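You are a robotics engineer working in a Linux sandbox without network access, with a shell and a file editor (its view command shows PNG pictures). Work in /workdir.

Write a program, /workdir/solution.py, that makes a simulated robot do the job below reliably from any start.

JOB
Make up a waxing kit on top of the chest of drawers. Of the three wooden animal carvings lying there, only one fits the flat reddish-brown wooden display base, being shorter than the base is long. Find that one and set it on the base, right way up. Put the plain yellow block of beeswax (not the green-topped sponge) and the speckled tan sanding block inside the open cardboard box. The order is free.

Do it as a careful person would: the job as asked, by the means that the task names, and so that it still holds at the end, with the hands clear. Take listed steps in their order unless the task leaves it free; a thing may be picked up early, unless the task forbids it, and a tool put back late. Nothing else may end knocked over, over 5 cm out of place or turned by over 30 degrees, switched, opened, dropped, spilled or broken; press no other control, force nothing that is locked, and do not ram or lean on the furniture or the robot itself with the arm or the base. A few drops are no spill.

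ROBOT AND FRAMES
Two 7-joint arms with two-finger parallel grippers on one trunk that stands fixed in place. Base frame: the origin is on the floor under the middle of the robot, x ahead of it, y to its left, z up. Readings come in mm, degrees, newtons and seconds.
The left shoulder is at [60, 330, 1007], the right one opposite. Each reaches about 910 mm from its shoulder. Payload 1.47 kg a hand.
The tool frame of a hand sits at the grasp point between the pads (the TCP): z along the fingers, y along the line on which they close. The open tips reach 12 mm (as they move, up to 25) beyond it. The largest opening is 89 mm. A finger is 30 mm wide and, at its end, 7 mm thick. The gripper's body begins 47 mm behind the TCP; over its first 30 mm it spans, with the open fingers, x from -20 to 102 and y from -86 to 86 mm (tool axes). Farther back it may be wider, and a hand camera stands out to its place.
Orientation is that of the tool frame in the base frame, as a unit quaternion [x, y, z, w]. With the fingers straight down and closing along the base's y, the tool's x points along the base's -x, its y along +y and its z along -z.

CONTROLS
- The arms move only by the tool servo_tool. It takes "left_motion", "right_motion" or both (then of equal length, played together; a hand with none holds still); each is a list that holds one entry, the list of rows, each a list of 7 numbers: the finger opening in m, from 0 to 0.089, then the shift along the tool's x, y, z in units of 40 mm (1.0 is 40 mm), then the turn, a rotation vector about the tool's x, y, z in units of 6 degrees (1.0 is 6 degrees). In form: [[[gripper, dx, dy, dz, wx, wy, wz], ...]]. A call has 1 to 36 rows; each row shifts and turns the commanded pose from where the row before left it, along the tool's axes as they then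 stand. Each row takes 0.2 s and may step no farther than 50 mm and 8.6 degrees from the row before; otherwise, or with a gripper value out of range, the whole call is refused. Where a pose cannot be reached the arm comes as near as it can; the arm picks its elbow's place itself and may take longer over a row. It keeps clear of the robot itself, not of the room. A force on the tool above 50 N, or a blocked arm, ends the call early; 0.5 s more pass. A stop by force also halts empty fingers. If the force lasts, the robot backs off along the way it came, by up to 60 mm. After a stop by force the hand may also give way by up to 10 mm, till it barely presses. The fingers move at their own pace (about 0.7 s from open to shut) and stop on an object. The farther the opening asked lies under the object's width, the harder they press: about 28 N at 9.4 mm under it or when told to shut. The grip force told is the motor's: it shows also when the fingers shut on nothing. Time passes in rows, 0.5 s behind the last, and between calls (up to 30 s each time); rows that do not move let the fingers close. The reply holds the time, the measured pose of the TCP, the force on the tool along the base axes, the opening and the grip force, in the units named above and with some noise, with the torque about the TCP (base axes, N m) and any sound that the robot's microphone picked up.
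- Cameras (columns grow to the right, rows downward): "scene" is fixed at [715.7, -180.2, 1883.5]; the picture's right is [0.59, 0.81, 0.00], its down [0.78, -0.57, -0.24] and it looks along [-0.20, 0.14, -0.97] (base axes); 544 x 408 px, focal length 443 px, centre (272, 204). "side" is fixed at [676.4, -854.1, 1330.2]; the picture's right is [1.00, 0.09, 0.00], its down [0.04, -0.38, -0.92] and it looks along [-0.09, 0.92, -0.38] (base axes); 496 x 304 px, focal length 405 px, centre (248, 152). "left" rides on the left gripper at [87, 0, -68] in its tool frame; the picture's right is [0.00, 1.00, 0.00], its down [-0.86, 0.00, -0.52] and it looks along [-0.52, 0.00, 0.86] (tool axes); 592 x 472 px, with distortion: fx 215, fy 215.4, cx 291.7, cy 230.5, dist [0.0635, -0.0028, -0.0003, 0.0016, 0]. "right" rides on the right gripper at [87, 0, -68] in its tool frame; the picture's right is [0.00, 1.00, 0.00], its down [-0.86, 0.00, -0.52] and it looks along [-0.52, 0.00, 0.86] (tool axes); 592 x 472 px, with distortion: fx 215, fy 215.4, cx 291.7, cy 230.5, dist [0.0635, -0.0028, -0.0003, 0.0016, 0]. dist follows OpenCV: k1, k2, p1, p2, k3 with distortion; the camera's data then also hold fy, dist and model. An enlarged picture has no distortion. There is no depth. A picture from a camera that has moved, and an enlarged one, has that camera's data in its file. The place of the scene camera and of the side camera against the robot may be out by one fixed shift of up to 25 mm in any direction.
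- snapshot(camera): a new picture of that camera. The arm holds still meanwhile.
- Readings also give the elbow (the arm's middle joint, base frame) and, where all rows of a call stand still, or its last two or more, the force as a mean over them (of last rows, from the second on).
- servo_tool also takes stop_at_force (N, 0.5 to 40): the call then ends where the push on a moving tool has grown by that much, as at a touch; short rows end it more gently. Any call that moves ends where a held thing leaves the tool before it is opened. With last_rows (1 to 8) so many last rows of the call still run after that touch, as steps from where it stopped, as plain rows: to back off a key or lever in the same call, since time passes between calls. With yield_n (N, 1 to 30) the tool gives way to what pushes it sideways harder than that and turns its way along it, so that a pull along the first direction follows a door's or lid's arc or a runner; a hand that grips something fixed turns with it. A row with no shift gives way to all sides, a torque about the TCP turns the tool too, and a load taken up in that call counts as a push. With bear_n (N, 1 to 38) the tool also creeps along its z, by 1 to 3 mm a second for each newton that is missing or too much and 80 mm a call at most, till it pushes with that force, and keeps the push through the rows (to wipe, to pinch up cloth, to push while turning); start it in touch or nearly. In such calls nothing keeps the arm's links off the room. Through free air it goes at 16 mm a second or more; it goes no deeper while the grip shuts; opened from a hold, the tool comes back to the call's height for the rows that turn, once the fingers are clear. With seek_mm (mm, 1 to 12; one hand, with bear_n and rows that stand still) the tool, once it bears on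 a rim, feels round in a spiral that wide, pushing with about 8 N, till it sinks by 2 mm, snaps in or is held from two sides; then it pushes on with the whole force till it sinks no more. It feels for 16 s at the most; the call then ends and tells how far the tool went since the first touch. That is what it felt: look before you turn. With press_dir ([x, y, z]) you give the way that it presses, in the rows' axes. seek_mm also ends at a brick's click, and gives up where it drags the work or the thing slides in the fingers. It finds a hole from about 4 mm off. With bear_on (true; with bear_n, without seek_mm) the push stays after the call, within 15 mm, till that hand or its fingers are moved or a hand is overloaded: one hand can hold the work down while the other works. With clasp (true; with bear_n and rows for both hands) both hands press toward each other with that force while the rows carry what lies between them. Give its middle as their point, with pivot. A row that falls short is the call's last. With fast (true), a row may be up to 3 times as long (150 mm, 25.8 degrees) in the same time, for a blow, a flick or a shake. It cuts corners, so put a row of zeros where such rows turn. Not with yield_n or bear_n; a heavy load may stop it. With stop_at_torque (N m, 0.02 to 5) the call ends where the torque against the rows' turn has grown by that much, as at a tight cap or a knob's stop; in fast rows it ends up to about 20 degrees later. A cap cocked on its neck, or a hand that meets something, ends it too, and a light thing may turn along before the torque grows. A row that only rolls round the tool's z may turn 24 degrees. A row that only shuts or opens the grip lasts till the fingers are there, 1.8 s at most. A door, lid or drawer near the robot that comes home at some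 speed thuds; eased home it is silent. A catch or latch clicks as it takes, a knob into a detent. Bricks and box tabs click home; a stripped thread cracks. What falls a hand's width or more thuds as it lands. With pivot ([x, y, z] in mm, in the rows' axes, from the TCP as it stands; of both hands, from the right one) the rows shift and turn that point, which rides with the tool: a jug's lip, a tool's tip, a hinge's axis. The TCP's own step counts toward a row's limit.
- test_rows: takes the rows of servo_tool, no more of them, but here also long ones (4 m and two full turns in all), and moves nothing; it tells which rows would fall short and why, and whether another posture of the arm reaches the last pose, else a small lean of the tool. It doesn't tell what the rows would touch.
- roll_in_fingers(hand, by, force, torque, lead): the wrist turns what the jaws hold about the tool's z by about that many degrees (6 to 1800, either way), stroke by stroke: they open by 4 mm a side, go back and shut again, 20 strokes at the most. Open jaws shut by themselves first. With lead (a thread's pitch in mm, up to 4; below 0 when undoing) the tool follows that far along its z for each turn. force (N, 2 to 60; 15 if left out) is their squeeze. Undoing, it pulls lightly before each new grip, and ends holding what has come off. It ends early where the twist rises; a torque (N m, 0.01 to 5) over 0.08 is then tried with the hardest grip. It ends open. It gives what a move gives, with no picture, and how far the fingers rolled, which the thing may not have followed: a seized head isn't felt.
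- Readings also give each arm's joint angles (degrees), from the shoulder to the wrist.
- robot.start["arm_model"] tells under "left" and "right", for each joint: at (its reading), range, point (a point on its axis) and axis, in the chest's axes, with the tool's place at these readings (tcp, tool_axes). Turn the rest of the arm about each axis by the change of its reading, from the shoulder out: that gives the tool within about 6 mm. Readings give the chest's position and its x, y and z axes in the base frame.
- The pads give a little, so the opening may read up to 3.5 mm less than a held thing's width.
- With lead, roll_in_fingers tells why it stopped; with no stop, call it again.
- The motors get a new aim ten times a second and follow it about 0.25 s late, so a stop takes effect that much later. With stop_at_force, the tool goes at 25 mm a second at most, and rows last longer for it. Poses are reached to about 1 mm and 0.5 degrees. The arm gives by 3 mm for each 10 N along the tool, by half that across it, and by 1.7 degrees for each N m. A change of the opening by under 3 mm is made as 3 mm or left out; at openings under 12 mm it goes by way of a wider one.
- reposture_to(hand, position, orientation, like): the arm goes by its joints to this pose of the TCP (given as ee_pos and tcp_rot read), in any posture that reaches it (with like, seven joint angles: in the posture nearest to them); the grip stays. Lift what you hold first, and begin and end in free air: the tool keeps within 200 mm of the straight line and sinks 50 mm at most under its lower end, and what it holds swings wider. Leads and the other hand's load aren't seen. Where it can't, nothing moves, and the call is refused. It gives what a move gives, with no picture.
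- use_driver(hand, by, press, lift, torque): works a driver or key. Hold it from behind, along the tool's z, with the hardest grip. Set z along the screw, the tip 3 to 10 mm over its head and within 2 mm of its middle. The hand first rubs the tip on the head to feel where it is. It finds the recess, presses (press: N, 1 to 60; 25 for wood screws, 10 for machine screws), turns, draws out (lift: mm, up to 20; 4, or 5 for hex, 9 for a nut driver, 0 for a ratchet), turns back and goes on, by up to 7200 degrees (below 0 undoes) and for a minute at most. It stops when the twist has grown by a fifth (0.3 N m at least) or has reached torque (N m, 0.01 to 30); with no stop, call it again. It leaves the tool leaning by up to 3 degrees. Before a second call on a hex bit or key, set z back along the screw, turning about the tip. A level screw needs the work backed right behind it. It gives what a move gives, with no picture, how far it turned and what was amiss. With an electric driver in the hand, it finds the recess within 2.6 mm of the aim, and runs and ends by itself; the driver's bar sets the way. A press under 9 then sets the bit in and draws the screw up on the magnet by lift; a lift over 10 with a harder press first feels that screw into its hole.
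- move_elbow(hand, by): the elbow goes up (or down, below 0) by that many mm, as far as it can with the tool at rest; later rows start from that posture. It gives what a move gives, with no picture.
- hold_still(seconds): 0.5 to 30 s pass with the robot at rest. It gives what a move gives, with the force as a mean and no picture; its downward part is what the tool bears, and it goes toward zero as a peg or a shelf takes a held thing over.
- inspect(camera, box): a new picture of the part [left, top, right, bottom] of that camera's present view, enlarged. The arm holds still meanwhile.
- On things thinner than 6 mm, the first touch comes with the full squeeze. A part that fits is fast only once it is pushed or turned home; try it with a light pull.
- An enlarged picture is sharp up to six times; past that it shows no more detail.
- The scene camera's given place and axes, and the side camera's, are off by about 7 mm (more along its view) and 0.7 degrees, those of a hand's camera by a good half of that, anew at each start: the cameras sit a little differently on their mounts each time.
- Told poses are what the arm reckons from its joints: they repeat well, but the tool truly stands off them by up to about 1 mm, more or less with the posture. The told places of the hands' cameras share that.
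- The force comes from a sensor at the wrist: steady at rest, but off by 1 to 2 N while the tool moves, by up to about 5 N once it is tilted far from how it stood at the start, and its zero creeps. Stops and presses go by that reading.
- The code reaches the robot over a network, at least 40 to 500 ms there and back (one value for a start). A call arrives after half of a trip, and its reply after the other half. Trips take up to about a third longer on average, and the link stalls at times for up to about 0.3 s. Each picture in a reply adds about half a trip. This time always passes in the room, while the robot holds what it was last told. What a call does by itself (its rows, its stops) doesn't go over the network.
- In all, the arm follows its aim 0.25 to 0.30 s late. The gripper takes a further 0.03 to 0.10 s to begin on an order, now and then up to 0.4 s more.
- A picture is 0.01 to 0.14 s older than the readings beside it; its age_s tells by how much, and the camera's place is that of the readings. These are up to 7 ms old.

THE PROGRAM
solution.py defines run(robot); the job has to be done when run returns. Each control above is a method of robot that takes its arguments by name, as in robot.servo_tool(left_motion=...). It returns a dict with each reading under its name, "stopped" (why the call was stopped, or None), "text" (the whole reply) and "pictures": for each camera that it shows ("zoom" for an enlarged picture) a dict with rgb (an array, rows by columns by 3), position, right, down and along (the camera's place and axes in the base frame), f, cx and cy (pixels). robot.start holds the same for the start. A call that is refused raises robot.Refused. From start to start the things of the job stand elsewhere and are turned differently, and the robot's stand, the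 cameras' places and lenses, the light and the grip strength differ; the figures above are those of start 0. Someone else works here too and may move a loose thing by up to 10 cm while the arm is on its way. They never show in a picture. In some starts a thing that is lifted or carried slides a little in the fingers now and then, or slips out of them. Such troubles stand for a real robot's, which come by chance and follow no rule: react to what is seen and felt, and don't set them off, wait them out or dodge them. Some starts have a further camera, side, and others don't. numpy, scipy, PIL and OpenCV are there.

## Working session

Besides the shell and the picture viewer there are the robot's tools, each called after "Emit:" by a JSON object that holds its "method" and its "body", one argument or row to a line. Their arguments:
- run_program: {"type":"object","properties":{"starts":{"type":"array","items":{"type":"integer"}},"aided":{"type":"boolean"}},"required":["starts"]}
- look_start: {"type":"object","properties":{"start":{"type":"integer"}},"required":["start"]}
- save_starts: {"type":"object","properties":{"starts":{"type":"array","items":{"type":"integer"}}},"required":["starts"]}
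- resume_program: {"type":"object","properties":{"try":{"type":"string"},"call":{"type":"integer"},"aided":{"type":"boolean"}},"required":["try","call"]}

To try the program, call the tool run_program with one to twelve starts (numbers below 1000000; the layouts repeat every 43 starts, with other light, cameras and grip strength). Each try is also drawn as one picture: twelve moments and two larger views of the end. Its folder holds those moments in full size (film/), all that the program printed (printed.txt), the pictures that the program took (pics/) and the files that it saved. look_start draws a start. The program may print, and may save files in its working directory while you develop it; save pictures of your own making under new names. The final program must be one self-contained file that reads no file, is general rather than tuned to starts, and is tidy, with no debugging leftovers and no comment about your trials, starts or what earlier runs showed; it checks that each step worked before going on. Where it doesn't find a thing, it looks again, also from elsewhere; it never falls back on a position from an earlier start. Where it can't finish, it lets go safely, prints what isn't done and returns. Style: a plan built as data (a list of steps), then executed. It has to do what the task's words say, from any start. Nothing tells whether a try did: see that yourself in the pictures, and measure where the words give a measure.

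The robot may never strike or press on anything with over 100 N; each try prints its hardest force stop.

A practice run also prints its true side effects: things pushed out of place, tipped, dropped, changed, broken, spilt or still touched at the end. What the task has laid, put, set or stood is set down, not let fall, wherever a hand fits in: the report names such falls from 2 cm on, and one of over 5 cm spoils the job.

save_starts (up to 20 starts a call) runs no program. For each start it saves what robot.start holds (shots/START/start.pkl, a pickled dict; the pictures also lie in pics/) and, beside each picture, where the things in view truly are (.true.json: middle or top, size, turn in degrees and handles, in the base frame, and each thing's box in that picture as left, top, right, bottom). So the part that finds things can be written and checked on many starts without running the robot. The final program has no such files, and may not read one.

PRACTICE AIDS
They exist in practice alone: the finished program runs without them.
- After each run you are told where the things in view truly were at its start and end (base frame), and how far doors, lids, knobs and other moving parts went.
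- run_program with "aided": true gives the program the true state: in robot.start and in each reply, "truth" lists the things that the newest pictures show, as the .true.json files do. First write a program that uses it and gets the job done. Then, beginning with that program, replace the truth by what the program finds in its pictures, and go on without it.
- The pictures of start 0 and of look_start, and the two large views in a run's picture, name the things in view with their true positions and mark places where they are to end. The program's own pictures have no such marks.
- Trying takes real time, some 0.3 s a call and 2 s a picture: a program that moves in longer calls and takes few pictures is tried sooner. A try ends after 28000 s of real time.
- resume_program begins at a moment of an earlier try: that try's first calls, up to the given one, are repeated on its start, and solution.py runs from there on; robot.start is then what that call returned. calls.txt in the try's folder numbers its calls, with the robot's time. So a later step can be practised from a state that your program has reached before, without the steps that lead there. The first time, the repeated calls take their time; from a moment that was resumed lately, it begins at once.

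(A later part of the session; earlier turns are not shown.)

```bash
cd /workdir/dev/src; cat a_geom.py
```

```text
"""Make up a waxing kit on the chest of drawers.

The carving that fits goes on the display base; the beeswax and the sanding block go on the
floor of the box. Where the box stands too far off for a hand to reach down into it, it is
drawn nearer by a flap and slid back to its place afterwards.

Lengths are in mm and angles in degrees. A pose is a 4 x 4 matrix in the base frame.
"""
from dataclasses import dataclass, field, replace
from functools import lru_cache, partial
from itertools import combinations, permutations, product
from typing import Callable

import cv2
import numpy as np
from scipy import ndimage, sparse
from scipy.sparse.csgraph import dijkstra
from scipy.spatial.transform import Rotation

TOP = 860.0                                    # height of the chest's top
SIZES = {'box': (216, 126, 74), 'labels': (110, 70, 1), 'base': (120, 85, 20),
         'wax': (80, 50, 25), 'sand': (110, 62, 30)}
CARVING_HEIGHT = 24.0
OBSTACLE_HEIGHT = 48.0
BLOCKS = ('sand', 'wax')
WORDS = {'wax': 'beeswax', 'sand': 'sanding block', 'base': 'display base', 'box': 'box',
         'carving': 'carving that fits the base'}
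CARD = 3.0                                     # thickness of the box's walls, floor and flaps
FLAPS = [(110, 77, 59, 63), (65, 82, 103.5, 61)] * 2   # hinge's distance and height, half width, length
SHOULDERS = {'left': np.array([60.0, 330.0, 1007.0]), 'right': np.array([60.0, -330.0, 1007.0])}
OPEN = 88.8                                    # widest opening of the fingers
FREE_HEIGHT = TOP + 225                        # a hand this high is clear of everything on the top
STANDOFF = 60.0                                # straight run along the fingers before a grasp
TRIES, ROUNDS = 6, 2                           # for each step, and for the plan as a whole
FINGERS_DOWN = np.diag([1.0, -1.0, -1.0, 1.0])


class Trouble(Exception):
    """A step did not go as planned."""


class Slip(Trouble):
    """The load has left the fingers."""


# ---------------------------------------------------------------- poses and solids

def pose(x=0.0, y=0.0, z=0.0, yaw=0.0, pitch=0.0, roll=0.0):
    """A pose from a place and angles; arrays of them give an array of poses."""
    values = np.stack(np.broadcast_arrays(x, y, z, yaw, pitch, roll), -1).astype(float)
    flat = values.reshape(-1, 6)
    out = np.tile(np.eye(4), (len(flat), 1, 1))
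    out[:, :3, :3] = Rotation.from_euler('ZYX', flat[:, 3:], degrees=True).as_matrix()
    out[:, :3, 3] = flat[:, :3]
    return out.reshape(values.shape[:-1] + (4, 4))


def hand_pose(x, y, z, yaw, tilt, roll=0.0):
    """Fingers down with the camera's side toward yaw; tilt leans the fingertips that way."""
    return pose(x, y, z, yaw, -tilt, roll) @ FINGERS_DOWN


def apply(frame, points):
    return np.asarray(points, float) @ np.swapaxes(frame[..., :3, :3], -1, -2) + frame[..., None, :3, 3]


def wrap(angle, period=360.0):
    return (angle + period / 2) % period - period / 2


def bearing(vector):
    return np.degrees(np.arctan2(vector[..., 1], vector[..., 0]))


def yaw_of(frame):
    return bearing(frame[..., :3, 0])


def apart(a, b):
    """Distance and angle between two poses."""
    turn = Rotation.from_matrix(a[:3, :3].T @ b[:3, :3]).magnitude()
    return np.linalg.norm(a[:3, 3] - b[:3, 3]), np.degrees(turn)


def between(a, b, step, turn):
    """Evenly spaced poses after a up to b, at most step and turn apart."""
    distance, angle = apart(a, b)
    count = max(1, int(np.ceil(max(distance / step, angle / turn))))
    share = np.arange(1, count + 1)[:, None] / count
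    axis = Rotation.from_matrix(a[:3, :3].T @ b[:3, :3]).as_rotvec()
    out = np.tile(np.eye(4), (count, 1, 1))
    out[:, :3, :3] = a[:3, :3] @ Rotation.from_rotvec(axis * share).as_matrix()
    out[:, :3, 3] = a[:3, 3] + (b[:3, 3] - a[:3, 3]) * share
    return out


def backed_off(tool, by=STANDOFF):
    return tool @ pose(z=-by)


def corners(half):
    return np.array(list(product((-1, 1), repeat=len(half)))) * np.asarray(half, float)


def grid(*axes):
    """All combinations of the values on the axes, as one flat array for each axis."""
    return [axis.ravel() for axis in np.meshgrid(*axes, indexing='ij')]


def spaced(reach, step):
    return np.arange(-(reach // step), reach // step + 1) * step


def dotted(line, step):
    """Points along a broken line."""
    line = np.asarray(line, float)
    return np.concatenate([np.linspace(a, b, int(np.linalg.norm(b - a) / step) + 2)
                           for a, b in zip(line, line[1:])])


@lru_cache(None)
def edge_lines(half):
    points, ahead = [], []
    for a, b in combinations(corners(half), 2):
        length = np.linalg.norm(b - a)
        if np.count_nonzero(b - a) == 1 and length > 12:
            on_edge = a + (b - a) / length * np.linspace(4, length - 4, int(length / 6))[:, None]
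            points.append(on_edge)
            ahead.append(on_edge + (b - a) / length)
    return np.array([np.concatenate(points), np.concatenate(ahead)])


def clearance(points, solids):
    """Least distance from the points to the solids, each a pose and three half sizes."""
    points = points.reshape(-1, 3)
    least = np.inf
    for frame, half in solids:
        out = np.abs((points - frame[:3, 3]) @ frame[:3, :3]) - half
        least = min(least, (np.linalg.norm(np.maximum(out, 0), axis=1) + np.minimum(out.max(1), 0)).min())
    return least


def gap(a, size_a, b, size_b):
    """Gap between two rectangles on the top (below 0: overlap); a and b may be arrays of poses."""
    offset = b[..., :2, 3] - a[..., :2, 3]
    sides = [frame[..., :2, k] * size[k] / 2 for frame, size in ((a, size_a), (b, size_b)) for k in (0, 1)]
    widest = -np.inf
    for axis in (frame[..., :2, k] for frame in (a, b) for k in (0, 1)):
        span = sum(np.abs((side * axis).sum(-1)) for side in sides)
        widest = np.maximum(widest, np.abs((offset * axis).sum(-1)) - span)
    return widest


@dataclass
class Thing:
    """Something on the top. Its pose is at the middle of its foot, x along its length."""
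    name: str
    at: np.ndarray
    size: tuple
    leans: np.ndarray = field(default_factory=lambda: np.full(4, 11.0))   # of a box's flaps
    waist: float = 0.0                         # width of a carving's body
    grip_at: float = 0.0                       # where along a carving the fingers have room
    shape: np.ndarray = None                   # a carving's outline, in its own frame
    doubt: float = np.inf                      # how far off its pose may be

    @property
    def xy(self):
        return self.at[:2, 3]

    def holds(self, other, inset=0.0):
        """Whether the middle of another thing lies over this one, at least inset from its edges."""
        return gap(self.at, self.size, other.at, (0, 0)) < -inset

    def flap(self, k):
        """Pose of a flap's hinge in the box's frame: x outward, z up along the flap."""
        return pose(yaw=90 * k) @ pose(FLAPS[k][0], 0, FLAPS[k][1], pitch=self.leans[k])

    def solids(self):
        half = np.array(self.size) / 2
        if self.name != 'box':
            return [(self.at @ pose(z=half[2]), half)]
        parts = []
        for k, (_, _, width, length) in enumerate(FLAPS):
            wall = pose(yaw=90 * k) @ pose(half[k % 2] - CARD / 2, 0, half[2])
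            parts += [(wall, (CARD / 2, half[1 - k % 2], half[2])),
                      (self.flap(k) @ pose(z=length / 2), (CARD / 2, width, length / 2))]
        return [(self.at @ part, np.array(half)) for part, half in parts]

    def outline(self):
        """Points along the edges of its foot, in its own frame."""
        ring = corners(np.array(self.size[:2]) / 2)[[0, 1, 3, 2, 0]]
        return dotted(np.c_[ring, np.zeros(5)], 8)

    def foot(self, at):
        """The corners of its foot at these poses."""
        return apply(at, np.c_[corners(np.array(self.size[:2]) / 2), np.zeros(4)])

    def parts(self):
        """The corners of its convex parts."""
        whole = apply(self.at @ pose(z=self.size[2] / 2), corners(np.array(self.size) / 2))
        return [whole] + [apply(frame, corners(half)) for frame, half in self.solids()[1:]]

    def rims(self, outward):
        """Matching points round its foot and round its upper edge, set outward by so much."""
        foot, upper = [], []
        for k in range(4):
            along = np.linspace(-0.85, 0.85, 9 if k % 2 else 6) * self.size[1 - k % 2] / 2
            edge = np.c_[np.full_like(along, outward), along, 0 * along]
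            side = pose(yaw=90 * k) @ pose(x=self.size[k % 2] / 2)
            foot.append(apply(side, edge))
            upper.append(apply(self.flap(k) @ pose(z=FLAPS[k][3]) if self.name == 'box'
                               else side @ pose(z=self.size[2]), edge))
        return np.array([np.concatenate(foot), np.concatenate(upper)])

    def edge_points(self):
        """Points on all its edges and, for each, a point a little farther along that edge."""
        lines = [apply(frame, edge_lines(tuple(half))) for frame, half in self.solids()]
        return np.concatenate(lines, axis=1)


# ---------------------------------------------------------------- the hand's shape and reach

def fingertip(opening):
    """How far the fingertips reach beyond the TCP."""
    return np.sqrt(55 ** 2 - (opening / 2 - 9) ** 2) - 29.9


@lru_cache(None)
def hand_points(opening):
    """Points on the edges of fingers, knuckles, body, wrist, camera and plug, in the tool frame."""
    pad, tip = opening / 2, fingertip(opening)
    bend = np.arcsin((pad - 9) / 55) + np.radians(27)
    knuckle = (6.5, 35 + 56.4 * np.sin(bend), 56.4 * np.cos(bend) - 90.9)
    fourfold = [[(15, pad, tip), (15, pad + 7, tip), (15, pad + 7, tip - 9), (13, pad + 17, tip - 46)],
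                [(7, pad + 15, tip - 12), (7, pad + 31, tip - 57), knuckle, (6.5, 45, -95)],
                [(25, 0, -48), (25, 40, -48), (38, 35, -155), (35, 35, -280)],
                [(20, 52, -60), (20, 52, -170)]]
    twofold = [[(76, 12, -82), (95, 12, -68), (110, 12, -88), (91, 12, -101), (37, 12, -125)],
               [(-32, 17, -86), (-56, 17, -86), (-56, 17, -123)]]
    points = [dotted(line, 7) * (x, y, 1) for line in fourfold for x in (1, -1) for y in (1, -1)]
    points += [dotted(line, 7) * (1, y, 1) for line in twofold for y in (1, 0, -1)]
    return np.concatenate(points)


def slack(hand, tool):
    """How much farther the arm could stretch at these poses; below 0 they are out of reach."""
    axis = tool[..., :3, 2]
    to_shoulder = SHOULDERS[hand] - (tool[..., :3, 3] - 247 * axis)
    along = (to_shoulder * axis).sum(-1)
    across = np.linalg.norm(to_shoulder - along[..., None] * axis, axis=-1)
    wrist_room = (150 - np.abs(wrist_turn(hand, tool))) * 3
    return np.minimum(649 - np.hypot(along, across - 76), wrist_room)


def outward(hand, xy):
    return bearing(xy - SHOULDERS[hand][:2])


def wrist_turn(hand, tool):
    return wrap(yaw_of(tool) - outward(hand, tool[..., :2, 3]))


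def nearer_hand(xy):
    return min(SHOULDERS, key=lambda hand: np.linalg.norm(xy - SHOULDERS[hand][:2]))


def within_reach(hand, tool, spare=15.0):
    """The pose, leaned outward and then drawn in as far as the arm needs to reach it."""
    tool, way = tool.copy(), pose(yaw=outward(hand, tool[:2, 3]))
    lean = (way @ pose(pitch=-2) @ way.T)[:3, :3]
    for _ in range(60):
        if slack(hand, tool) > spare:
            break
        if tool[:3, 2] @ way[:3, 0] < 0.7:
            tool[:3, :3] = lean @ tool[:3, :3]
        else:
            tool[:3, 3] -= 5 * way[:3, 0]
    return tool


def posture(model, chest, tool):
    """Joint angles for a pose, with the elbow up and the arm as little twisted as can be."""
    rest, limits = np.array(model['at']), np.array(model['range'])
    origins, axes = np.array(model['point']) + chest, np.array(model['axis'], float)
    axes /= np.linalg.norm(axes, axis=1, keepdims=True)
    tool_at_rest = np.eye(4)
    tool_at_rest[:3, :3], tool_at_rest[:3, 3] = np.array(model['tool_axes']).T, model['tcp'] + chest
    heading = bearing(backed_off(tool, 200)[:3, 3] - origins[0])
    sense = np.sign(axes[0, 2])
    plain = np.array([sense * heading, 30, 0, 80, 0, 60, -sense * wrap(yaw_of(tool) - heading)])
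    joints = plain.copy()
    for _ in range(60):
        chain, links = np.eye(4), []
        for origin, axis, angle in zip(origins, axes, np.radians(joints - rest)):
            links.append((apply(chain, [origin])[0], chain[:3, :3] @ axis))
            turn = np.eye(4)
            turn[:3, :3] = Rotation.from_rotvec(axis * angle).as_matrix()
            turn[:3, 3] = origin - turn[:3, :3] @ origin
            chain = chain @ turn
        now = chain @ tool_at_rest
        error = np.r_[tool[:3, 3] - now[:3, 3], 200 * Rotation.from_matrix(tool[:3, :3] @ now[:3, :3].T).as_rotvec()]
        jacobian = np.array([np.r_[np.cross(axis, now[:3, 3] - origin), 200 * axis] for origin, axis in links]).T
        inverse = jacobian.T @ np.linalg.inv(jacobian @ jacobian.T + 50 * np.eye(6))
        untwist = np.radians(plain - joints) * (0, 0, 0.3, 0, 0.1, 0, 0)
        change = np.degrees(inverse @ (error - jacobian @ untwist) + untwist)
        joints = np.clip(joints + change / max(1, np.abs(change).max() / 15), limits[:, 0] + 3, limits[:, 1] - 3)
    return joints
```

```bash
cd /workdir/dev/src; cat b_see.py
```

```text
# ---------------------------------------------------------------- pictures

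def undistorted(picture):
    """The picture as a pinhole camera would give it, and a mask of the part that holds data."""
    rgb = np.dstack([picture['rgb'], np.ones(picture['rgb'].shape[:2])]).astype(np.float32)
    if 'dist' in picture:
        f, cx, cy = picture['f'], picture['cx'], picture['cy']
        lens, pinhole = (np.array([[f, 0, cx], [0, fy, cy], [0, 0, 1]]) for fy in (picture['fy'], f))
        rgb = cv2.undistort(rgb, lens, np.array(picture['dist']), None, pinhole)
    return rgb[..., :3], rgb[..., 3] > 0.99


def project(picture, camera, points):
    local = (points - camera[:3, 3]) @ camera[:3, :3]
    pixels = local[..., :2] / np.maximum(local[..., 2:], 1) * picture['f'] + (picture['cx'], picture['cy'])
    return np.clip(pixels, -2e4, 2e4)


def at_pixels(image, pixels):
    """The image's values at the nearest pixels; its border stands for all that lies beyond."""
    columns = np.clip(pixels[..., 0] + 0.5, 0, image.shape[1] - 1).astype(int)
    return image[np.clip(pixels[..., 1] + 0.5, 0, image.shape[0] - 1).astype(int), columns]


def grown(mask, by):
    return cv2.dilate(mask.astype(np.uint8), cv2.getStructuringElement(cv2.MORPH_ELLIPSE, (2 * by + 1,) * 2)) > 0


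def normals(pixels, pixels_ahead):
    along = pixels_ahead - pixels
    return along[:, ::-1] * (1, -1) / (np.linalg.norm(along, axis=1, keepdims=True) + 1e-9)


def align(image, pixels_of, normal, start, spread, reaches, least_step):
    """Fit parameters so that model points lie where the image falls off along their normals.

    Returns the parameters and, for each point, whether it ends on such an edge.
    """
    def fall(pixels):
        return np.subtract(*(ndimage.map_coordinates(image, np.moveaxis(pixels + side * normal[:, None], -1, 0)[::-1],
                                                     order=1, mode='nearest') for side in (-0.8, 0.8)))

    values, spread = np.array(start, float), np.array(spread, float)
    for reach in reaches:
        pixels, shifts = pixels_of(values), np.arange(-reach, reach + 0.01, 0.25)
        steps = fall(pixels[:, None] + shifts[:, None] * normal[:, None])
        peak = np.maximum(steps - 0.6 * steps.max(1, keepdims=True), 0) + 1e-9
        miss, found = peak @ shifts / peak.sum(1), steps.max(1) > least_step
        jacobian = np.array([((pixels_of(values + 0.01 * unit) - pixels) * normal).sum(1) / 0.01
                             for unit in np.eye(len(values))]).T
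        change = np.zeros(len(values))
        for scale in (reach, reach / 2, reach / 4, 0.5, 0.5):
            weight = found / (1 + ((miss - jacobian @ change) / scale) ** 2) / 0.6 ** 2
            change = np.linalg.solve(jacobian.T @ (jacobian * weight[:, None]) + np.diag(spread ** -2),
                                     jacobian.T @ (weight * miss) - (values - start) / spread ** 2)
        values = values + change
    return values, found & (np.abs(miss - jacobian @ change) < 1.2)


def camera_mount(picture, opening):
    """The pose of a hand's camera in the tool frame, found from where it sees the fingers."""
    edges = [((-9, 0, 10.29), (9, 0, 10.29), 8), ((-14.15, 0, -19), (-14.15, 0, 6), 8),
             ((14, 2.6, 11.59), (14, 5.6, 11.59), 4), ((15.5, 7.47, 7), (15.5, 7.47, -2), 5),
             ((7, 14.81, -5), (7, 14.81, -19), 7)]
    points = np.concatenate([np.linspace(a, b, count) for a, b, count in edges]) + (0, opening / 2, 0)
    ahead = points + np.concatenate([np.tile(np.subtract(b, a) / 100, (count, 1)) for a, b, count in edges])
    points, ahead = np.r_[points, ahead * (1, -1, 1)], np.r_[ahead, points * (1, -1, 1)]
    nominal = pose(86.8, 0, -68, pitch=-31.13) @ pose(yaw=90)

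    def mount(error):
        return pose(*error[:3]) @ nominal @ pose(0, 0, 0, *error[3:])

    normal = normals(project(picture, nominal, points), project(picture, nominal, ahead))
    bright = cv2.GaussianBlur(undistorted(picture)[0].max(2), (0, 0), 0.6) + 10
    shifts = np.array(list(product(np.arange(-15, 15.1, 1.5), repeat=3)))
    pixels = project(picture, nominal, points - shifts[:, None])
    contrast = np.log(at_pixels(bright, pixels - 2.5 * normal) / at_pixels(bright, pixels + 2.5 * normal))
    shift = shifts[np.clip(-contrast, -0.7, 0.7).mean(1).argmax()]
    error, _ = align(-bright, lambda error: project(picture, mount(error), points), normal,
                     np.r_[shift, 0, 0, 0], (8, 8, 8, 0.25, 0.25, 0.25), (6, 4, 3, 2, 2), 6)
    return mount(error)


@dataclass
class Look:
    """How a thing stands out. Colours are log(R/G), log(G/B) and log(G), less those of the bare top."""
    edge: tuple                                # the mix of them that is higher on the thing than round it
    hue: tuple                                 # the bounds of the first less 0.45 of the second, which shade hardly changes
    warmth: tuple                              # the bounds of the second


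LOOKS = {'box': Look((0, 1, 0), (-0.28, -0.05), (0.18, 2)),
         'labels': Look((-0.8, 0.5, 0.3), (-0.42, -0.14), (-0.3, 0.22)),
         'base': Look((0.3, 0.8, 0), (-0.025, 0.2), (0.13, 0.55)),
         'wax': Look((0, 1, 0), (-0.9, -0.2), (0.32, 2)),
         'sand': Look((0, 1, 0.1), (-0.26, -0.025), (0.1, 0.42))}
AGAINST_CARD = {'sand': (14, -6.3, 1), 'wax': (-7, 6, 1)}   # mixes that are higher by 1 on a block in the box
AGAINST_WOOD = (0, 14, 0)                      # and on a carving


class View:
    """A picture with its camera's pose, as colours relative to the bare top."""

    def __init__(self, picture, camera=None, hiding=()):
        if camera is None:
            camera = np.eye(4)
            camera[:3] = np.array([picture[key] for key in ('right', 'down', 'along', 'position')]).T
        self.picture, self.camera = picture, camera
        rgb, data = undistorted(picture)
        light = np.log(cv2.GaussianBlur(rgb, (0, 0), 0.9) + 4)
        colour = np.dstack([light[..., 0] - light[..., 1], light[..., 1] - light[..., 2], light[..., 1]])
        self.seen = ~grown(~np.pad(data[1:-1, 1:-1], 1), 3) & ~grown(self.cover(hiding), 5)
        smooth = cv2.GaussianBlur(colour, (0, 0), 2)
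        tint = smooth - np.percentile(smooth[data], 15, axis=0)
        wood = self.seen & (tint[..., 0] > 0.12) & (tint[..., 1] < 0.1 + 0.6 * tint[..., 0])
        bare = np.median(smooth[wood], 0) if wood.sum() > 500 else np.median(smooth[data], 0)
        self.colour, self.smooth = colour - bare, smooth - bare

    def pixels(self, points):
        return project(self.picture, self.camera, points)

    def on_level(self, pixels, height):
        """Where the rays through these pixels meet a level plane."""
        rays = (pixels - (self.picture['cx'], self.picture['cy'])) / self.picture['f']
        rays = np.c_[rays, np.ones(len(rays))] @ self.camera[:3, :3].T
        return self.camera[:2, 3] + rays[:, :2] * (height - self.camera[2, 3]) / np.minimum(rays[:, 2:], -0.05)

    def cover(self, parts, fine=1):
        """The mask of what these convex parts, each given by points, cover in the picture."""
        mask = np.zeros(np.multiply(self.picture['rgb'].shape[:2], fine), np.uint8)
        for points in parts:
            points = points[(points - self.camera[:3, 3]) @ self.camera[:3, 2] > 5]
            if len(points) > 2:
                hull = cv2.convexHull(np.round(self.pixels(points) * 8 * fine).astype(np.int32))
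                cv2.fillConvexPoly(mask, hull, 1, shift=3)
        return mask > 0

    def silhouette(self, *things):
        return self.cover(part for thing in things for part in thing.parts())

    def free_of(self, things):
        return self.seen & ~grown(self.silhouette(*things), 2)

    def shows(self, thing, free):
        """The share of a thing's foot that is in plain view."""
        return at_pixels(free, self.pixels(apply(thing.at, thing.outline()))).mean()

    def doubt(self, thing):
        """How far off a fit may be, which grows with the distance and with the slant of the view."""
        ray = self.camera[:3, 3] - thing.at[:3, 3] - (0, 0, 20)
        return np.linalg.norm(ray) ** 3 / ray[2] ** 2 / 150

    # -- the top

    def top_points(self):
        """The outline of the largest patch that has the top's colour, in the base frame."""
        bare = self.seen & (np.abs(self.smooth[..., 0]) < 0.08) & (np.abs(self.smooth[..., 1]) < 0.11)
        bare = grown(~grown(~bare, 3), 4)
        outlines = cv2.findContours(bare.astype(np.uint8), cv2.RETR_EXTERNAL, cv2.CHAIN_APPROX_SIMPLE)[0]
        if not outlines:
            return np.zeros((0, 2))
        return self.on_level(max(outlines, key=cv2.contourArea)[:, 0].astype(float), TOP)

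    # -- things of known shape

    @staticmethod
    def has_colour(name, colours, play=0.05):
        values = np.stack([colours[..., 0] - 0.45 * colours[..., 1], colours[..., 1]], -1)
        low, high = np.transpose([LOOKS[name].hue, LOOKS[name].warmth])
        return ((values + play > low) & (values - play < high)).all(-1)

    def search(self, model, places, free):
        """The few poses among the places at which a thing's rims best match the picture."""
        coarse = 1.7 if model.name == 'box' else 1.0
        image = np.where(free, self.colour @ np.float32(LOOKS[model.name].edge), np.nan)
        middles = self.pixels(np.c_[places, np.full(len(places), TOP + model.size[2])])
        places = places[self.has_colour(model.name, at_pixels(self.smooth, middles)) & at_pixels(free, middles)]
        rims = np.array([model.rims(-5 * coarse), model.rims(5 * coarse)])
        turns = np.arange(0, 180, 7.5 / coarse)
        scores = np.zeros((len(turns), len(places)))
        for row, turn in zip(scores, turns):
            points = (rims @ pose(yaw=turn)[:3, :3].T + (0, 0, TOP)) + np.c_[places, 0 * places[:, 0]][:, None, None, None]
            inside, outside = np.moveaxis(at_pixels(image, self.pixels(points)).min(2), 1, 0)
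            contrast = np.clip((inside - outside) / 0.17, -0.3, 1)
            row[:] = np.nansum(contrast, 1) / np.maximum(np.isfinite(contrast).sum(1), 0.7 * contrast.shape[1])
        best = []
        while len(best) < 3 and scores.size and scores.max() > 0.35:
            turn, place = np.unravel_index(scores.argmax(), scores.shape)
            best.append(replace(model, at=pose(*places[place], TOP, turns[turn])))
            scores[:, np.linalg.norm(places - places[place], axis=1) < 20] = 0
        return best

    def refine(self, thing, free):
        """Fit a thing's silhouette to the picture. Returns it and the share of it that matches."""
        image = (self.colour @ np.float32(LOOKS[thing.name].edge)).astype(np.float32)
        scale = self.picture['f'] / np.linalg.norm(thing.at[:3, 3] + (0, 0, thing.size[2]) - self.camera[:3, 3])
        spread = (1, 30, 30, 20) + (3, 3, 3, 3) * (thing.name == 'box')   # blur (px), x, y, yaw, flaps

        def moved(change):
            return replace(thing, at=thing.at @ pose(*change[1:3], 0, change[3]),
                           leans=thing.leans + (change[4:] if len(change) > 4 else 0))

        def rim_pixels(change):
            return self.pixels(moved(change).edge_points()[0][used]) + change[0] * normal[used]

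        for reaches in ((np.clip(9 * scale, 4, 14), 4), (3, 2)):
            pixels, ahead = (self.pixels(points) for points in thing.edge_points())
            normal, covered = normals(pixels, ahead), self.cover(thing.parts(), fine=4)
            normal[at_pixels(covered, 4 * (pixels + 2 * normal))] *= -1
            inside, near, far = (at_pixels(covered, 4 * (pixels + by * normal)) for by in (-1, 0.5, 4))
            on_rim = inside & ~near & ~far
            used = on_rim & at_pixels(free, pixels + 3 * normal) & at_pixels(free, pixels - 3 * normal)
            if used.sum() < 0.3 * max(on_rim.sum(), 20):
                return thing, 0.0
            change, matched = align(image, rim_pixels, normal[used], np.zeros(len(spread)), spread, reaches, 0.035)
            thing = moved(change)
        return thing, matched.sum() / max(used.sum(), 0.6 * on_rim.sum()) * self.colour_fits(thing, free)

    def colour_fits(self, thing, free):
        """How well the upper face has the thing's colour, from 0 to 1."""
        face = self.smooth[self.cover([apply(thing.at, thing.rims(-4)[1])]) & free]
        if len(face) < 20 or self.has_colour(thing.name, face).mean() < 0.5:
            return 0.0
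        return 1.0 if self.has_colour(thing.name, np.median(face, 0), play=0) else 0.7

    def trace(self, outline, poses, mix):
        """The pose at which a mix of colours falls off best all round an outline, and how well."""
        outward = np.c_[normals(outline[:, :2], np.roll(outline[:, :2], -1, 0)), np.zeros(len(outline))]
        outward *= np.sign(((outline - outline.mean(0)) * outward).sum())
        image = np.where(self.seen, self.colour @ np.float32(mix), np.nan)
        inside, outside = (at_pixels(image, self.pixels(apply(poses, outline + by * outward))) for by in (-2.5, 2.5))
        fall = ndimage.uniform_filter1d(np.nan_to_num(inside - outside), 3, axis=1, mode='wrap')
        scores = np.clip(fall, -0.5, 1).mean(1)
        return poses[scores.argmax()], scores.max()

    # -- things of any shape

    def blobs(self, top, known):
        """Masks of the patches on the top that are neither bare nor known things."""
        area = self.cover([apply(top.at, top.rims(25).reshape(-1, 3))]) & self.free_of(known)
        warm = self.colour[..., :2] @ np.float32((0.4, 0.8))
        bare = (area & (np.abs(self.colour[..., 0]) < 0.25) & ~grown(warm > 0.1, 3)).astype(np.float32)
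        local = cv2.GaussianBlur(warm * bare, (0, 0), 10) / (cv2.GaussianBlur(bare, (0, 0), 10) + 0.02)
        mask = area & ((warm - np.minimum(local, 0) > 0.15) & (self.colour[..., 0] > -0.08) | (self.colour[..., 0] < -0.4))
        labels, count = ndimage.label(ndimage.binary_fill_holes(~grown(~grown(mask, 2), 2)))
        sizes = np.bincount(labels.ravel())
        return [labels == k for k in range(1, count + 1) if sizes[k] > 60]

    def footprint(self, blob, height):
        outline = max(cv2.findContours(blob.astype(np.uint8), cv2.RETR_EXTERNAL, cv2.CHAIN_APPROX_NONE)[0], key=len)
        return self.on_level(outline[:, 0].astype(float), TOP + height)

    def as_obstacle(self, blob):
        """The blob as something to keep clear of, or None if it is a mere sliver."""
        outline = self.footprint(blob, 15)
        thing = rectangle('obstacle', outline, OBSTACLE_HEIGHT)
        if cv2.contourArea(np.float32(outline)) < 14 * thing.size[0]:
            return None
        return replace(thing, size=tuple(np.add(thing.size, (10, 10, 0))))

    def as_carving(self, blob):
        """The blob as a wooden carving, measured along its axis of symmetry, or None."""
        outline = self.footprint(blob, CARVING_HEIGHT * 0.4)
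        if np.median(self.colour[blob][:, 0]) < 0.04 or not 45 < np.ptp(outline, axis=0).max() < 200:
            return None
        centre, middle = outline.mean(0), 110
        plan = cv2.fillPoly(np.zeros((2 * middle + 1,) * 2, np.uint8), [np.round(outline - centre + middle).astype(np.int32)], 1)
        depth = cv2.distanceTransform(plan, cv2.DIST_L2, 5)
        if depth.max() < 12:
            return None
        core = np.argwhere(depth > 0.6 * depth.max())[:, ::-1].mean(0)

        def symmetry(turn):
            turned = cv2.warpAffine(plan, cv2.getRotationMatrix2D(tuple(core), turn, 1) + np.c_[np.zeros((2, 2)), middle - core], plan.shape)
            return (turned & turned[::-1]).sum()

        body = pose(*(centre + core - middle), TOP, max(np.arange(0, 180, 1.5), key=symmetry))
        local = apply(np.linalg.inv(body), np.c_[outline, np.full(len(outline), TOP)])
        if -local[:, 0].min() > local[:, 0].max():
            body, local = body @ pose(yaw=180), local * (-1, -1, 1)
        ahead = (local[:, 0].min() + local[:, 0].max()) / 2
        size = (np.ptp(local[:, 0]), 2 * np.abs(local[:, 1]).max(), CARVING_HEIGHT)
        return Thing('carving', body @ pose(x=ahead), size, waist=2 * float(depth.max()), grip_at=-ahead - 10,
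                     shape=(local - (ahead, 0, -0.4 * CARVING_HEIGHT))[::max(1, len(local) // 50)])


def rectangle(name, points, height):
    """The smallest rectangular thing that holds the points."""
    centre, size, turn = cv2.minAreaRect(np.float32(points))
    return Thing(name, pose(*centre, TOP, turn + 90 * (size[0] < size[1])), (max(size), min(size), height))


def hand_parts(tool, opening):
    """The fingers and the body of a hand as convex parts, for hiding them in its camera's picture."""
    pad, tip = opening / 2, fingertip(opening)
    finger = [(x, pad + y, tip + z) for x in (-15, 15) for y, z in ((0, 0), (8, 0), (0, -40), (16, -12), (19, -48))]
    knuckle = [(x, y, z) for x in (-13, 13) for y, z in ((pad + 3, tip - 40), (pad + 20, tip - 30), (pad + 50, tip - 70), (5, -70))]
    body = [(x, y, z) for x, z in ((26, -47), (34, -85), (-25, -47)) for y in (-55, 55)]
    return [apply(tool, np.multiply(part, (1, side, 1))) for part in (finger, knuckle) for side in (1, -1)] + [apply(tool, body)]
```

```bash
cd /workdir/dev/src; cat b_world.py z_log.py
```

```text
# ---------------------------------------------------------------- what lies where

class World:
    """The top and the things on it, as last seen."""

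    def __init__(self, top=None, things=()):
        self.top, self.things = top, dict(things)
        self.top_points = np.zeros((0, 2))

    def __getitem__(self, name):
        if name not in self.things:
            raise Trouble(f'the {WORDS[name]} was not found')
        return self.things[name]

    def present(self, *names):
        return [self.things[name] for name in names if name in self.things]

    def others(self, *names):
        return [thing for name, thing in self.things.items() if name not in names]

    def overhang(self, thing, at):
        """How far a thing at these poses sticks out over each of the top's four edges."""
        points = apply(np.linalg.inv(self.top.at), thing.foot(at))[..., :2]
        return (np.concatenate([points, -points], -1) - np.tile(self.top.size[:2], 2) / 2).max(-2)

    def carries(self, name, other, inset=0.0):
        pair = self.present(name, other)
        return len(pair) == 2 and pair[0].holds(pair[1], inset)

    def in_box(self, name):
        return name in BLOCKS and self.carries('box', name)

    def sure_of(self, name):
        """Whether a thing has been seen since a hand last let go of it."""
        return name in self.things and np.isfinite(self[name].doubt)

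    def packed(self, name):
        return self.in_box(name) and self.sure_of(name)

    def mounted(self):
        return self.carries('base', 'carving', inset=26) and self.sure_of('carving')

    def missing(self):
        return [name for name in WORDS if name not in self.things]

    def loose_blocks(self):
        return [block.name for block in self.present(*BLOCKS) if not self.in_box(block.name)]

    def note(self, thing):
        """Keep a thing's new pose, resting on what is under it; what it carries goes along."""
        riders = {'box': BLOCKS, 'base': ('carving',)}.get(thing.name, ())
        for rider in self.present(*riders):
            if self.carries(thing.name, rider.name):
                self.things[rider.name] = replace(rider, at=thing.at @ np.linalg.inv(self[thing.name].at) @ rider.at)
        self.things[thing.name] = thing
        height = CARD * self.in_box(thing.name) + SIZES['base'][2] * (thing.name == 'carving' and self.carries('base', 'carving'))
        self.things[thing.name] = replace(thing, at=pose(*thing.xy, TOP + height, yaw_of(thing.at)))

    def taken(self, thing):
        """Whether another thing is known to stand at this thing's place."""
        for other in self.others(thing.name):
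            if 'labels' in (thing.name, other.name):
                if np.linalg.norm(thing.xy - other.xy) < 25:
                    return True
            elif (other.holds(thing) or thing.holds(other)) and thing.name != 'box' and {thing.name, other.name} != {'base', 'carving'}:
                return True
        return False

    # -- learning from pictures

    def extend_top(self, view):
        self.top_points = np.r_[self.top_points, view.top_points()]
        if len(self.top_points):
            self.top = rectangle('top', self.top_points, 0)

    def vantage(self, along, depth):
        """A place over the top, in quarters of its length and depth from its middle, and the way across it."""
        if self.top is None:
            raise Trouble('the chest of drawers was not found')
        across = self.top.at[:2, 1] * np.sign(self.top.at[:2, 1] @ self.top.xy)
        offset = along * self.top.size[0] * across[::-1] * (-1, 1) + depth * self.top.size[1] * across
        return self.top.xy + offset / 4, bearing(across)

    def take_in(self, views, sought=(), held=None):
        """Bring the things up to date with some views. Returns the names of those that were seen."""
        seen = set()
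        rounds = [(('box',), self.fits_on_top), (BLOCKS, self.fits_in_box),
                  (('labels', 'base', *BLOCKS), self.fits_on_top), (('carving',), self.fits_of_carving)]
        for names, fits_of in rounds:
            fits = [(replace(thing, doubt=view.doubt(thing)), score) for view in views
                    for name in names if name != held and name not in seen
                    for thing, score in fits_of(view, name, name in sought)]
            for thing, _ in sorted(fits, key=lambda fit: fit[0].doubt / 60 - fit[1]):
                if thing.name not in seen and (fits_of == self.fits_in_box or not self.taken(thing)):
                    seen.add(thing.name)
                    self.update(thing, thing.name in sought)
        return seen

    def update(self, thing, sought):
        """Go by a new fit, unless an earlier and better one agrees with it."""
        for known in self.present(thing.name):
            if thing.name != 'carving' and abs(wrap(yaw_of(thing.at) - yaw_of(known.at))) > 90:
                thing = replace(thing, at=thing.at @ pose(yaw=180), leans=np.roll(thing.leans, 2))
            if not sought and thing.doubt > known.doubt and not moved(known, thing):
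                return
        self.note(thing)

    def fits_on_top(self, view, name, sought):
        """Fits of a thing of known shape, where it was and, if need be, anywhere else in view."""
        free = view.free_of([] if name == 'box' else self.present('box'))
        fits, known = [], self.things.get(name)
        if known:
            if not sought and (view.doubt(known) > 7 or view.shows(known, free) < 0.7):
                return []
            fits = [fit for fit in [view.refine(known, free)] if fit[1] > (0.5 if sought else 0.7)]
            if not sought and (fits or name not in BLOCKS):
                return fits
        places = apply(self.top.at, np.c_[tuple(grid(*(spaced(side / 2, 5) for side in self.top.size[:2]), [0]))])[:, :2]
        places = places[np.linalg.norm(places - view.camera[:2, 3], axis=1) < 1.3 * (view.camera[2, 3] - TOP)]
        length, width, height = SIZES[name]
        stances = [(SIZES[name], 0.7)] + [((length, height, width), 0.85), ((width, height, length), 0.85)] * (name in BLOCKS)
        for size, least in stances:
            found = [view.refine(guess, free) for guess in view.search(Thing(name, pose(), size), places, free)]
            fits += [fit for fit in found if fit[1] > least]
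            if fits or not sought:
                break
        return fits

    def fits_in_box(self, view, name, sought):
        """The fit of a block on the box's floor or on the other block, if the camera looks in."""
        if 'box' not in self.things or view.doubt(self['box']) > 3.5:
            return []
        box, block = self['box'], Thing(name, pose(), SIZES[name])
        along, across, turn = grid(spaced(81, 3), spaced(36, 3), np.arange(0, 180, 5))
        poses = pose(along, across, CARD, turn)
        poses = poses[(np.abs(block.foot(poses)[..., :2]) < np.array(box.size[:2]) / 2 + 1).all((1, 2))]
        for height in (0, 27) if sought else (0,):
            at, score = view.trace(block.rims(0)[1], box.at @ pose(z=height) @ poses, AGAINST_CARD[name])
            if score > (0.6 if sought else 0.75):
                return [(replace(block, at=at), score)]
        return []

    def fits_of_carving(self, view, name, sought):
        """Carvings that are clearly shorter than the base; failing that, the known one's outline."""
        known = self.things.get(name)
        if known and not sought:
            return []
        fits = []
        for blob in view.blobs(self.top, self.present('box', 'base', *BLOCKS)):
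            carving = view.as_carving(blob)
            if carving and max(carving.size[:2]) < SIZES['base'][0] - 15 and self.top.holds(carving):
                if not known and view.seen[grown(blob, 2)].all():
                    fits.append((carving, 1 - carving.size[0] / SIZES['base'][0]))
                if known and np.abs(np.subtract((*carving.size, carving.waist), (*known.size, known.waist))).max() < 16:
                    fits.append((carving, 1.0))
        if fits or not known:
            return fits
        at = known.at
        for reach, step, swing, turn in ((108, 6, 180, 12), (6, 1.5, 12, 2)):
            x, y, yaw = grid(spaced(reach, step), spaced(reach, step), spaced(swing, turn))
            at, score = view.trace(known.shape, at @ pose(x, y, 0, yaw), AGAINST_WOOD)
        return [(replace(known, at=at), score)] * bool(score > 0.65)

    def map_all(self, views):
        """Find the things of the job, and take whatever else stands on the top as obstacles."""
        self.things = {name: thing for name, thing in self.things.items() if thing.name != 'obstacle'}
        self.take_in(views, self.missing())
        found = []
        for view in views:
            for blob in view.blobs(self.top, self.others('labels')):
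                thing = view.as_obstacle(blob)
                if thing and self.top.holds(thing, inset=10):
                    found.append(replace(thing, doubt=view.doubt(thing) * (1 if view.seen[grown(blob, 2)].all() else 3)))
        for count, thing in enumerate(sorted(found, key=lambda thing: thing.doubt)):
            if not any(other.holds(thing, inset=-8) or thing.holds(other) for other in self.others()):
                self.things[count] = thing


def moved(before, after):
    """Whether two sightings of a thing differ by more than they may be off."""
    distance, angle = apart(before.at, after.at)
    return max(distance, angle) > 6 + min(before.doubt + after.doubt, 12)

import pickle, time, traceback
LOG = open('debug.txt', 'w'); DATA = []; CLOCK = [0]
def DEBUG(*a): print('%5.0f' % CLOCK[0], *a, file=LOG, flush=True)
_view, _take_in, _run, _note = Arm.view, World.take_in, run, Arm.note
def note(self, reply):
    CLOCK[0] = reply['time_s']; return _note(self, reply)
Arm.note = note
def view(self, load_parts=()):
    self.check_load(self.note(self.robot.hold_still(seconds=0.5)))
    r = self.robot.snapshot(camera=self.hand); p = r['pictures'][self.hand]
    DATA.append(dict(hand=self.hand, at=self.at.copy(), width=self.width, load=self.load and (self.load.name, self.load.grasp.tool), name=None, pic=p, truth=r.get('truth')))
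    return View(p, self.at @ self.mount, [*hand_parts(self.at, self.width), *load_parts])
Arm.view = view
NAMES = {'wooden turtle carving': 'carving', 'sanded display base': 'base', 'beeswax block': 'wax', 'sanding block': 'sand', 'small mailer box': 'box'}
def take_in(self, views, sought=(), held=None):
    DATA[-1].update(before={k: dict(v.__dict__) for k, v in self.things.items()}, top=dict(self.top.__dict__), sought=tuple(sought), name=sought and sought[0])
    t0 = time.process_time(); seen = _take_in(self, views, sought, held); errs = []
    for t in DATA[-1]['truth'] or ():
        n = NAMES.get(t['name'])
        if n in seen and (n in sought or len(views) > 1):
            d = np.linalg.norm(self[n].xy - t.get('centre', t.get('top'))[:2]); a = wrap(yaw_of(self[n].at) - t['yaw'] - 90 * (n == 'base'), 180)
            errs.append('%s %.1f %.1f%s' % (n, d, a, ' BIG' if d > 7 or abs(a) > 5 else ''))
    DEBUG('  view', len(DATA) - 1, errs, '%.1fs' % (time.process_time() - t0), {n: (*self[n].xy.round().astype(int).tolist(), round(yaw_of(self[n].at))) for n in sought if n in self.things})
    return seen
World.take_in = take_in
def run(robot):
    try: _run(robot)
    except Exception: print(traceback.format_exc()[-700:])
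    pickle.dump(dict(start=dict(robot.start), data=DATA), open('data.pkl', 'wb'))
```

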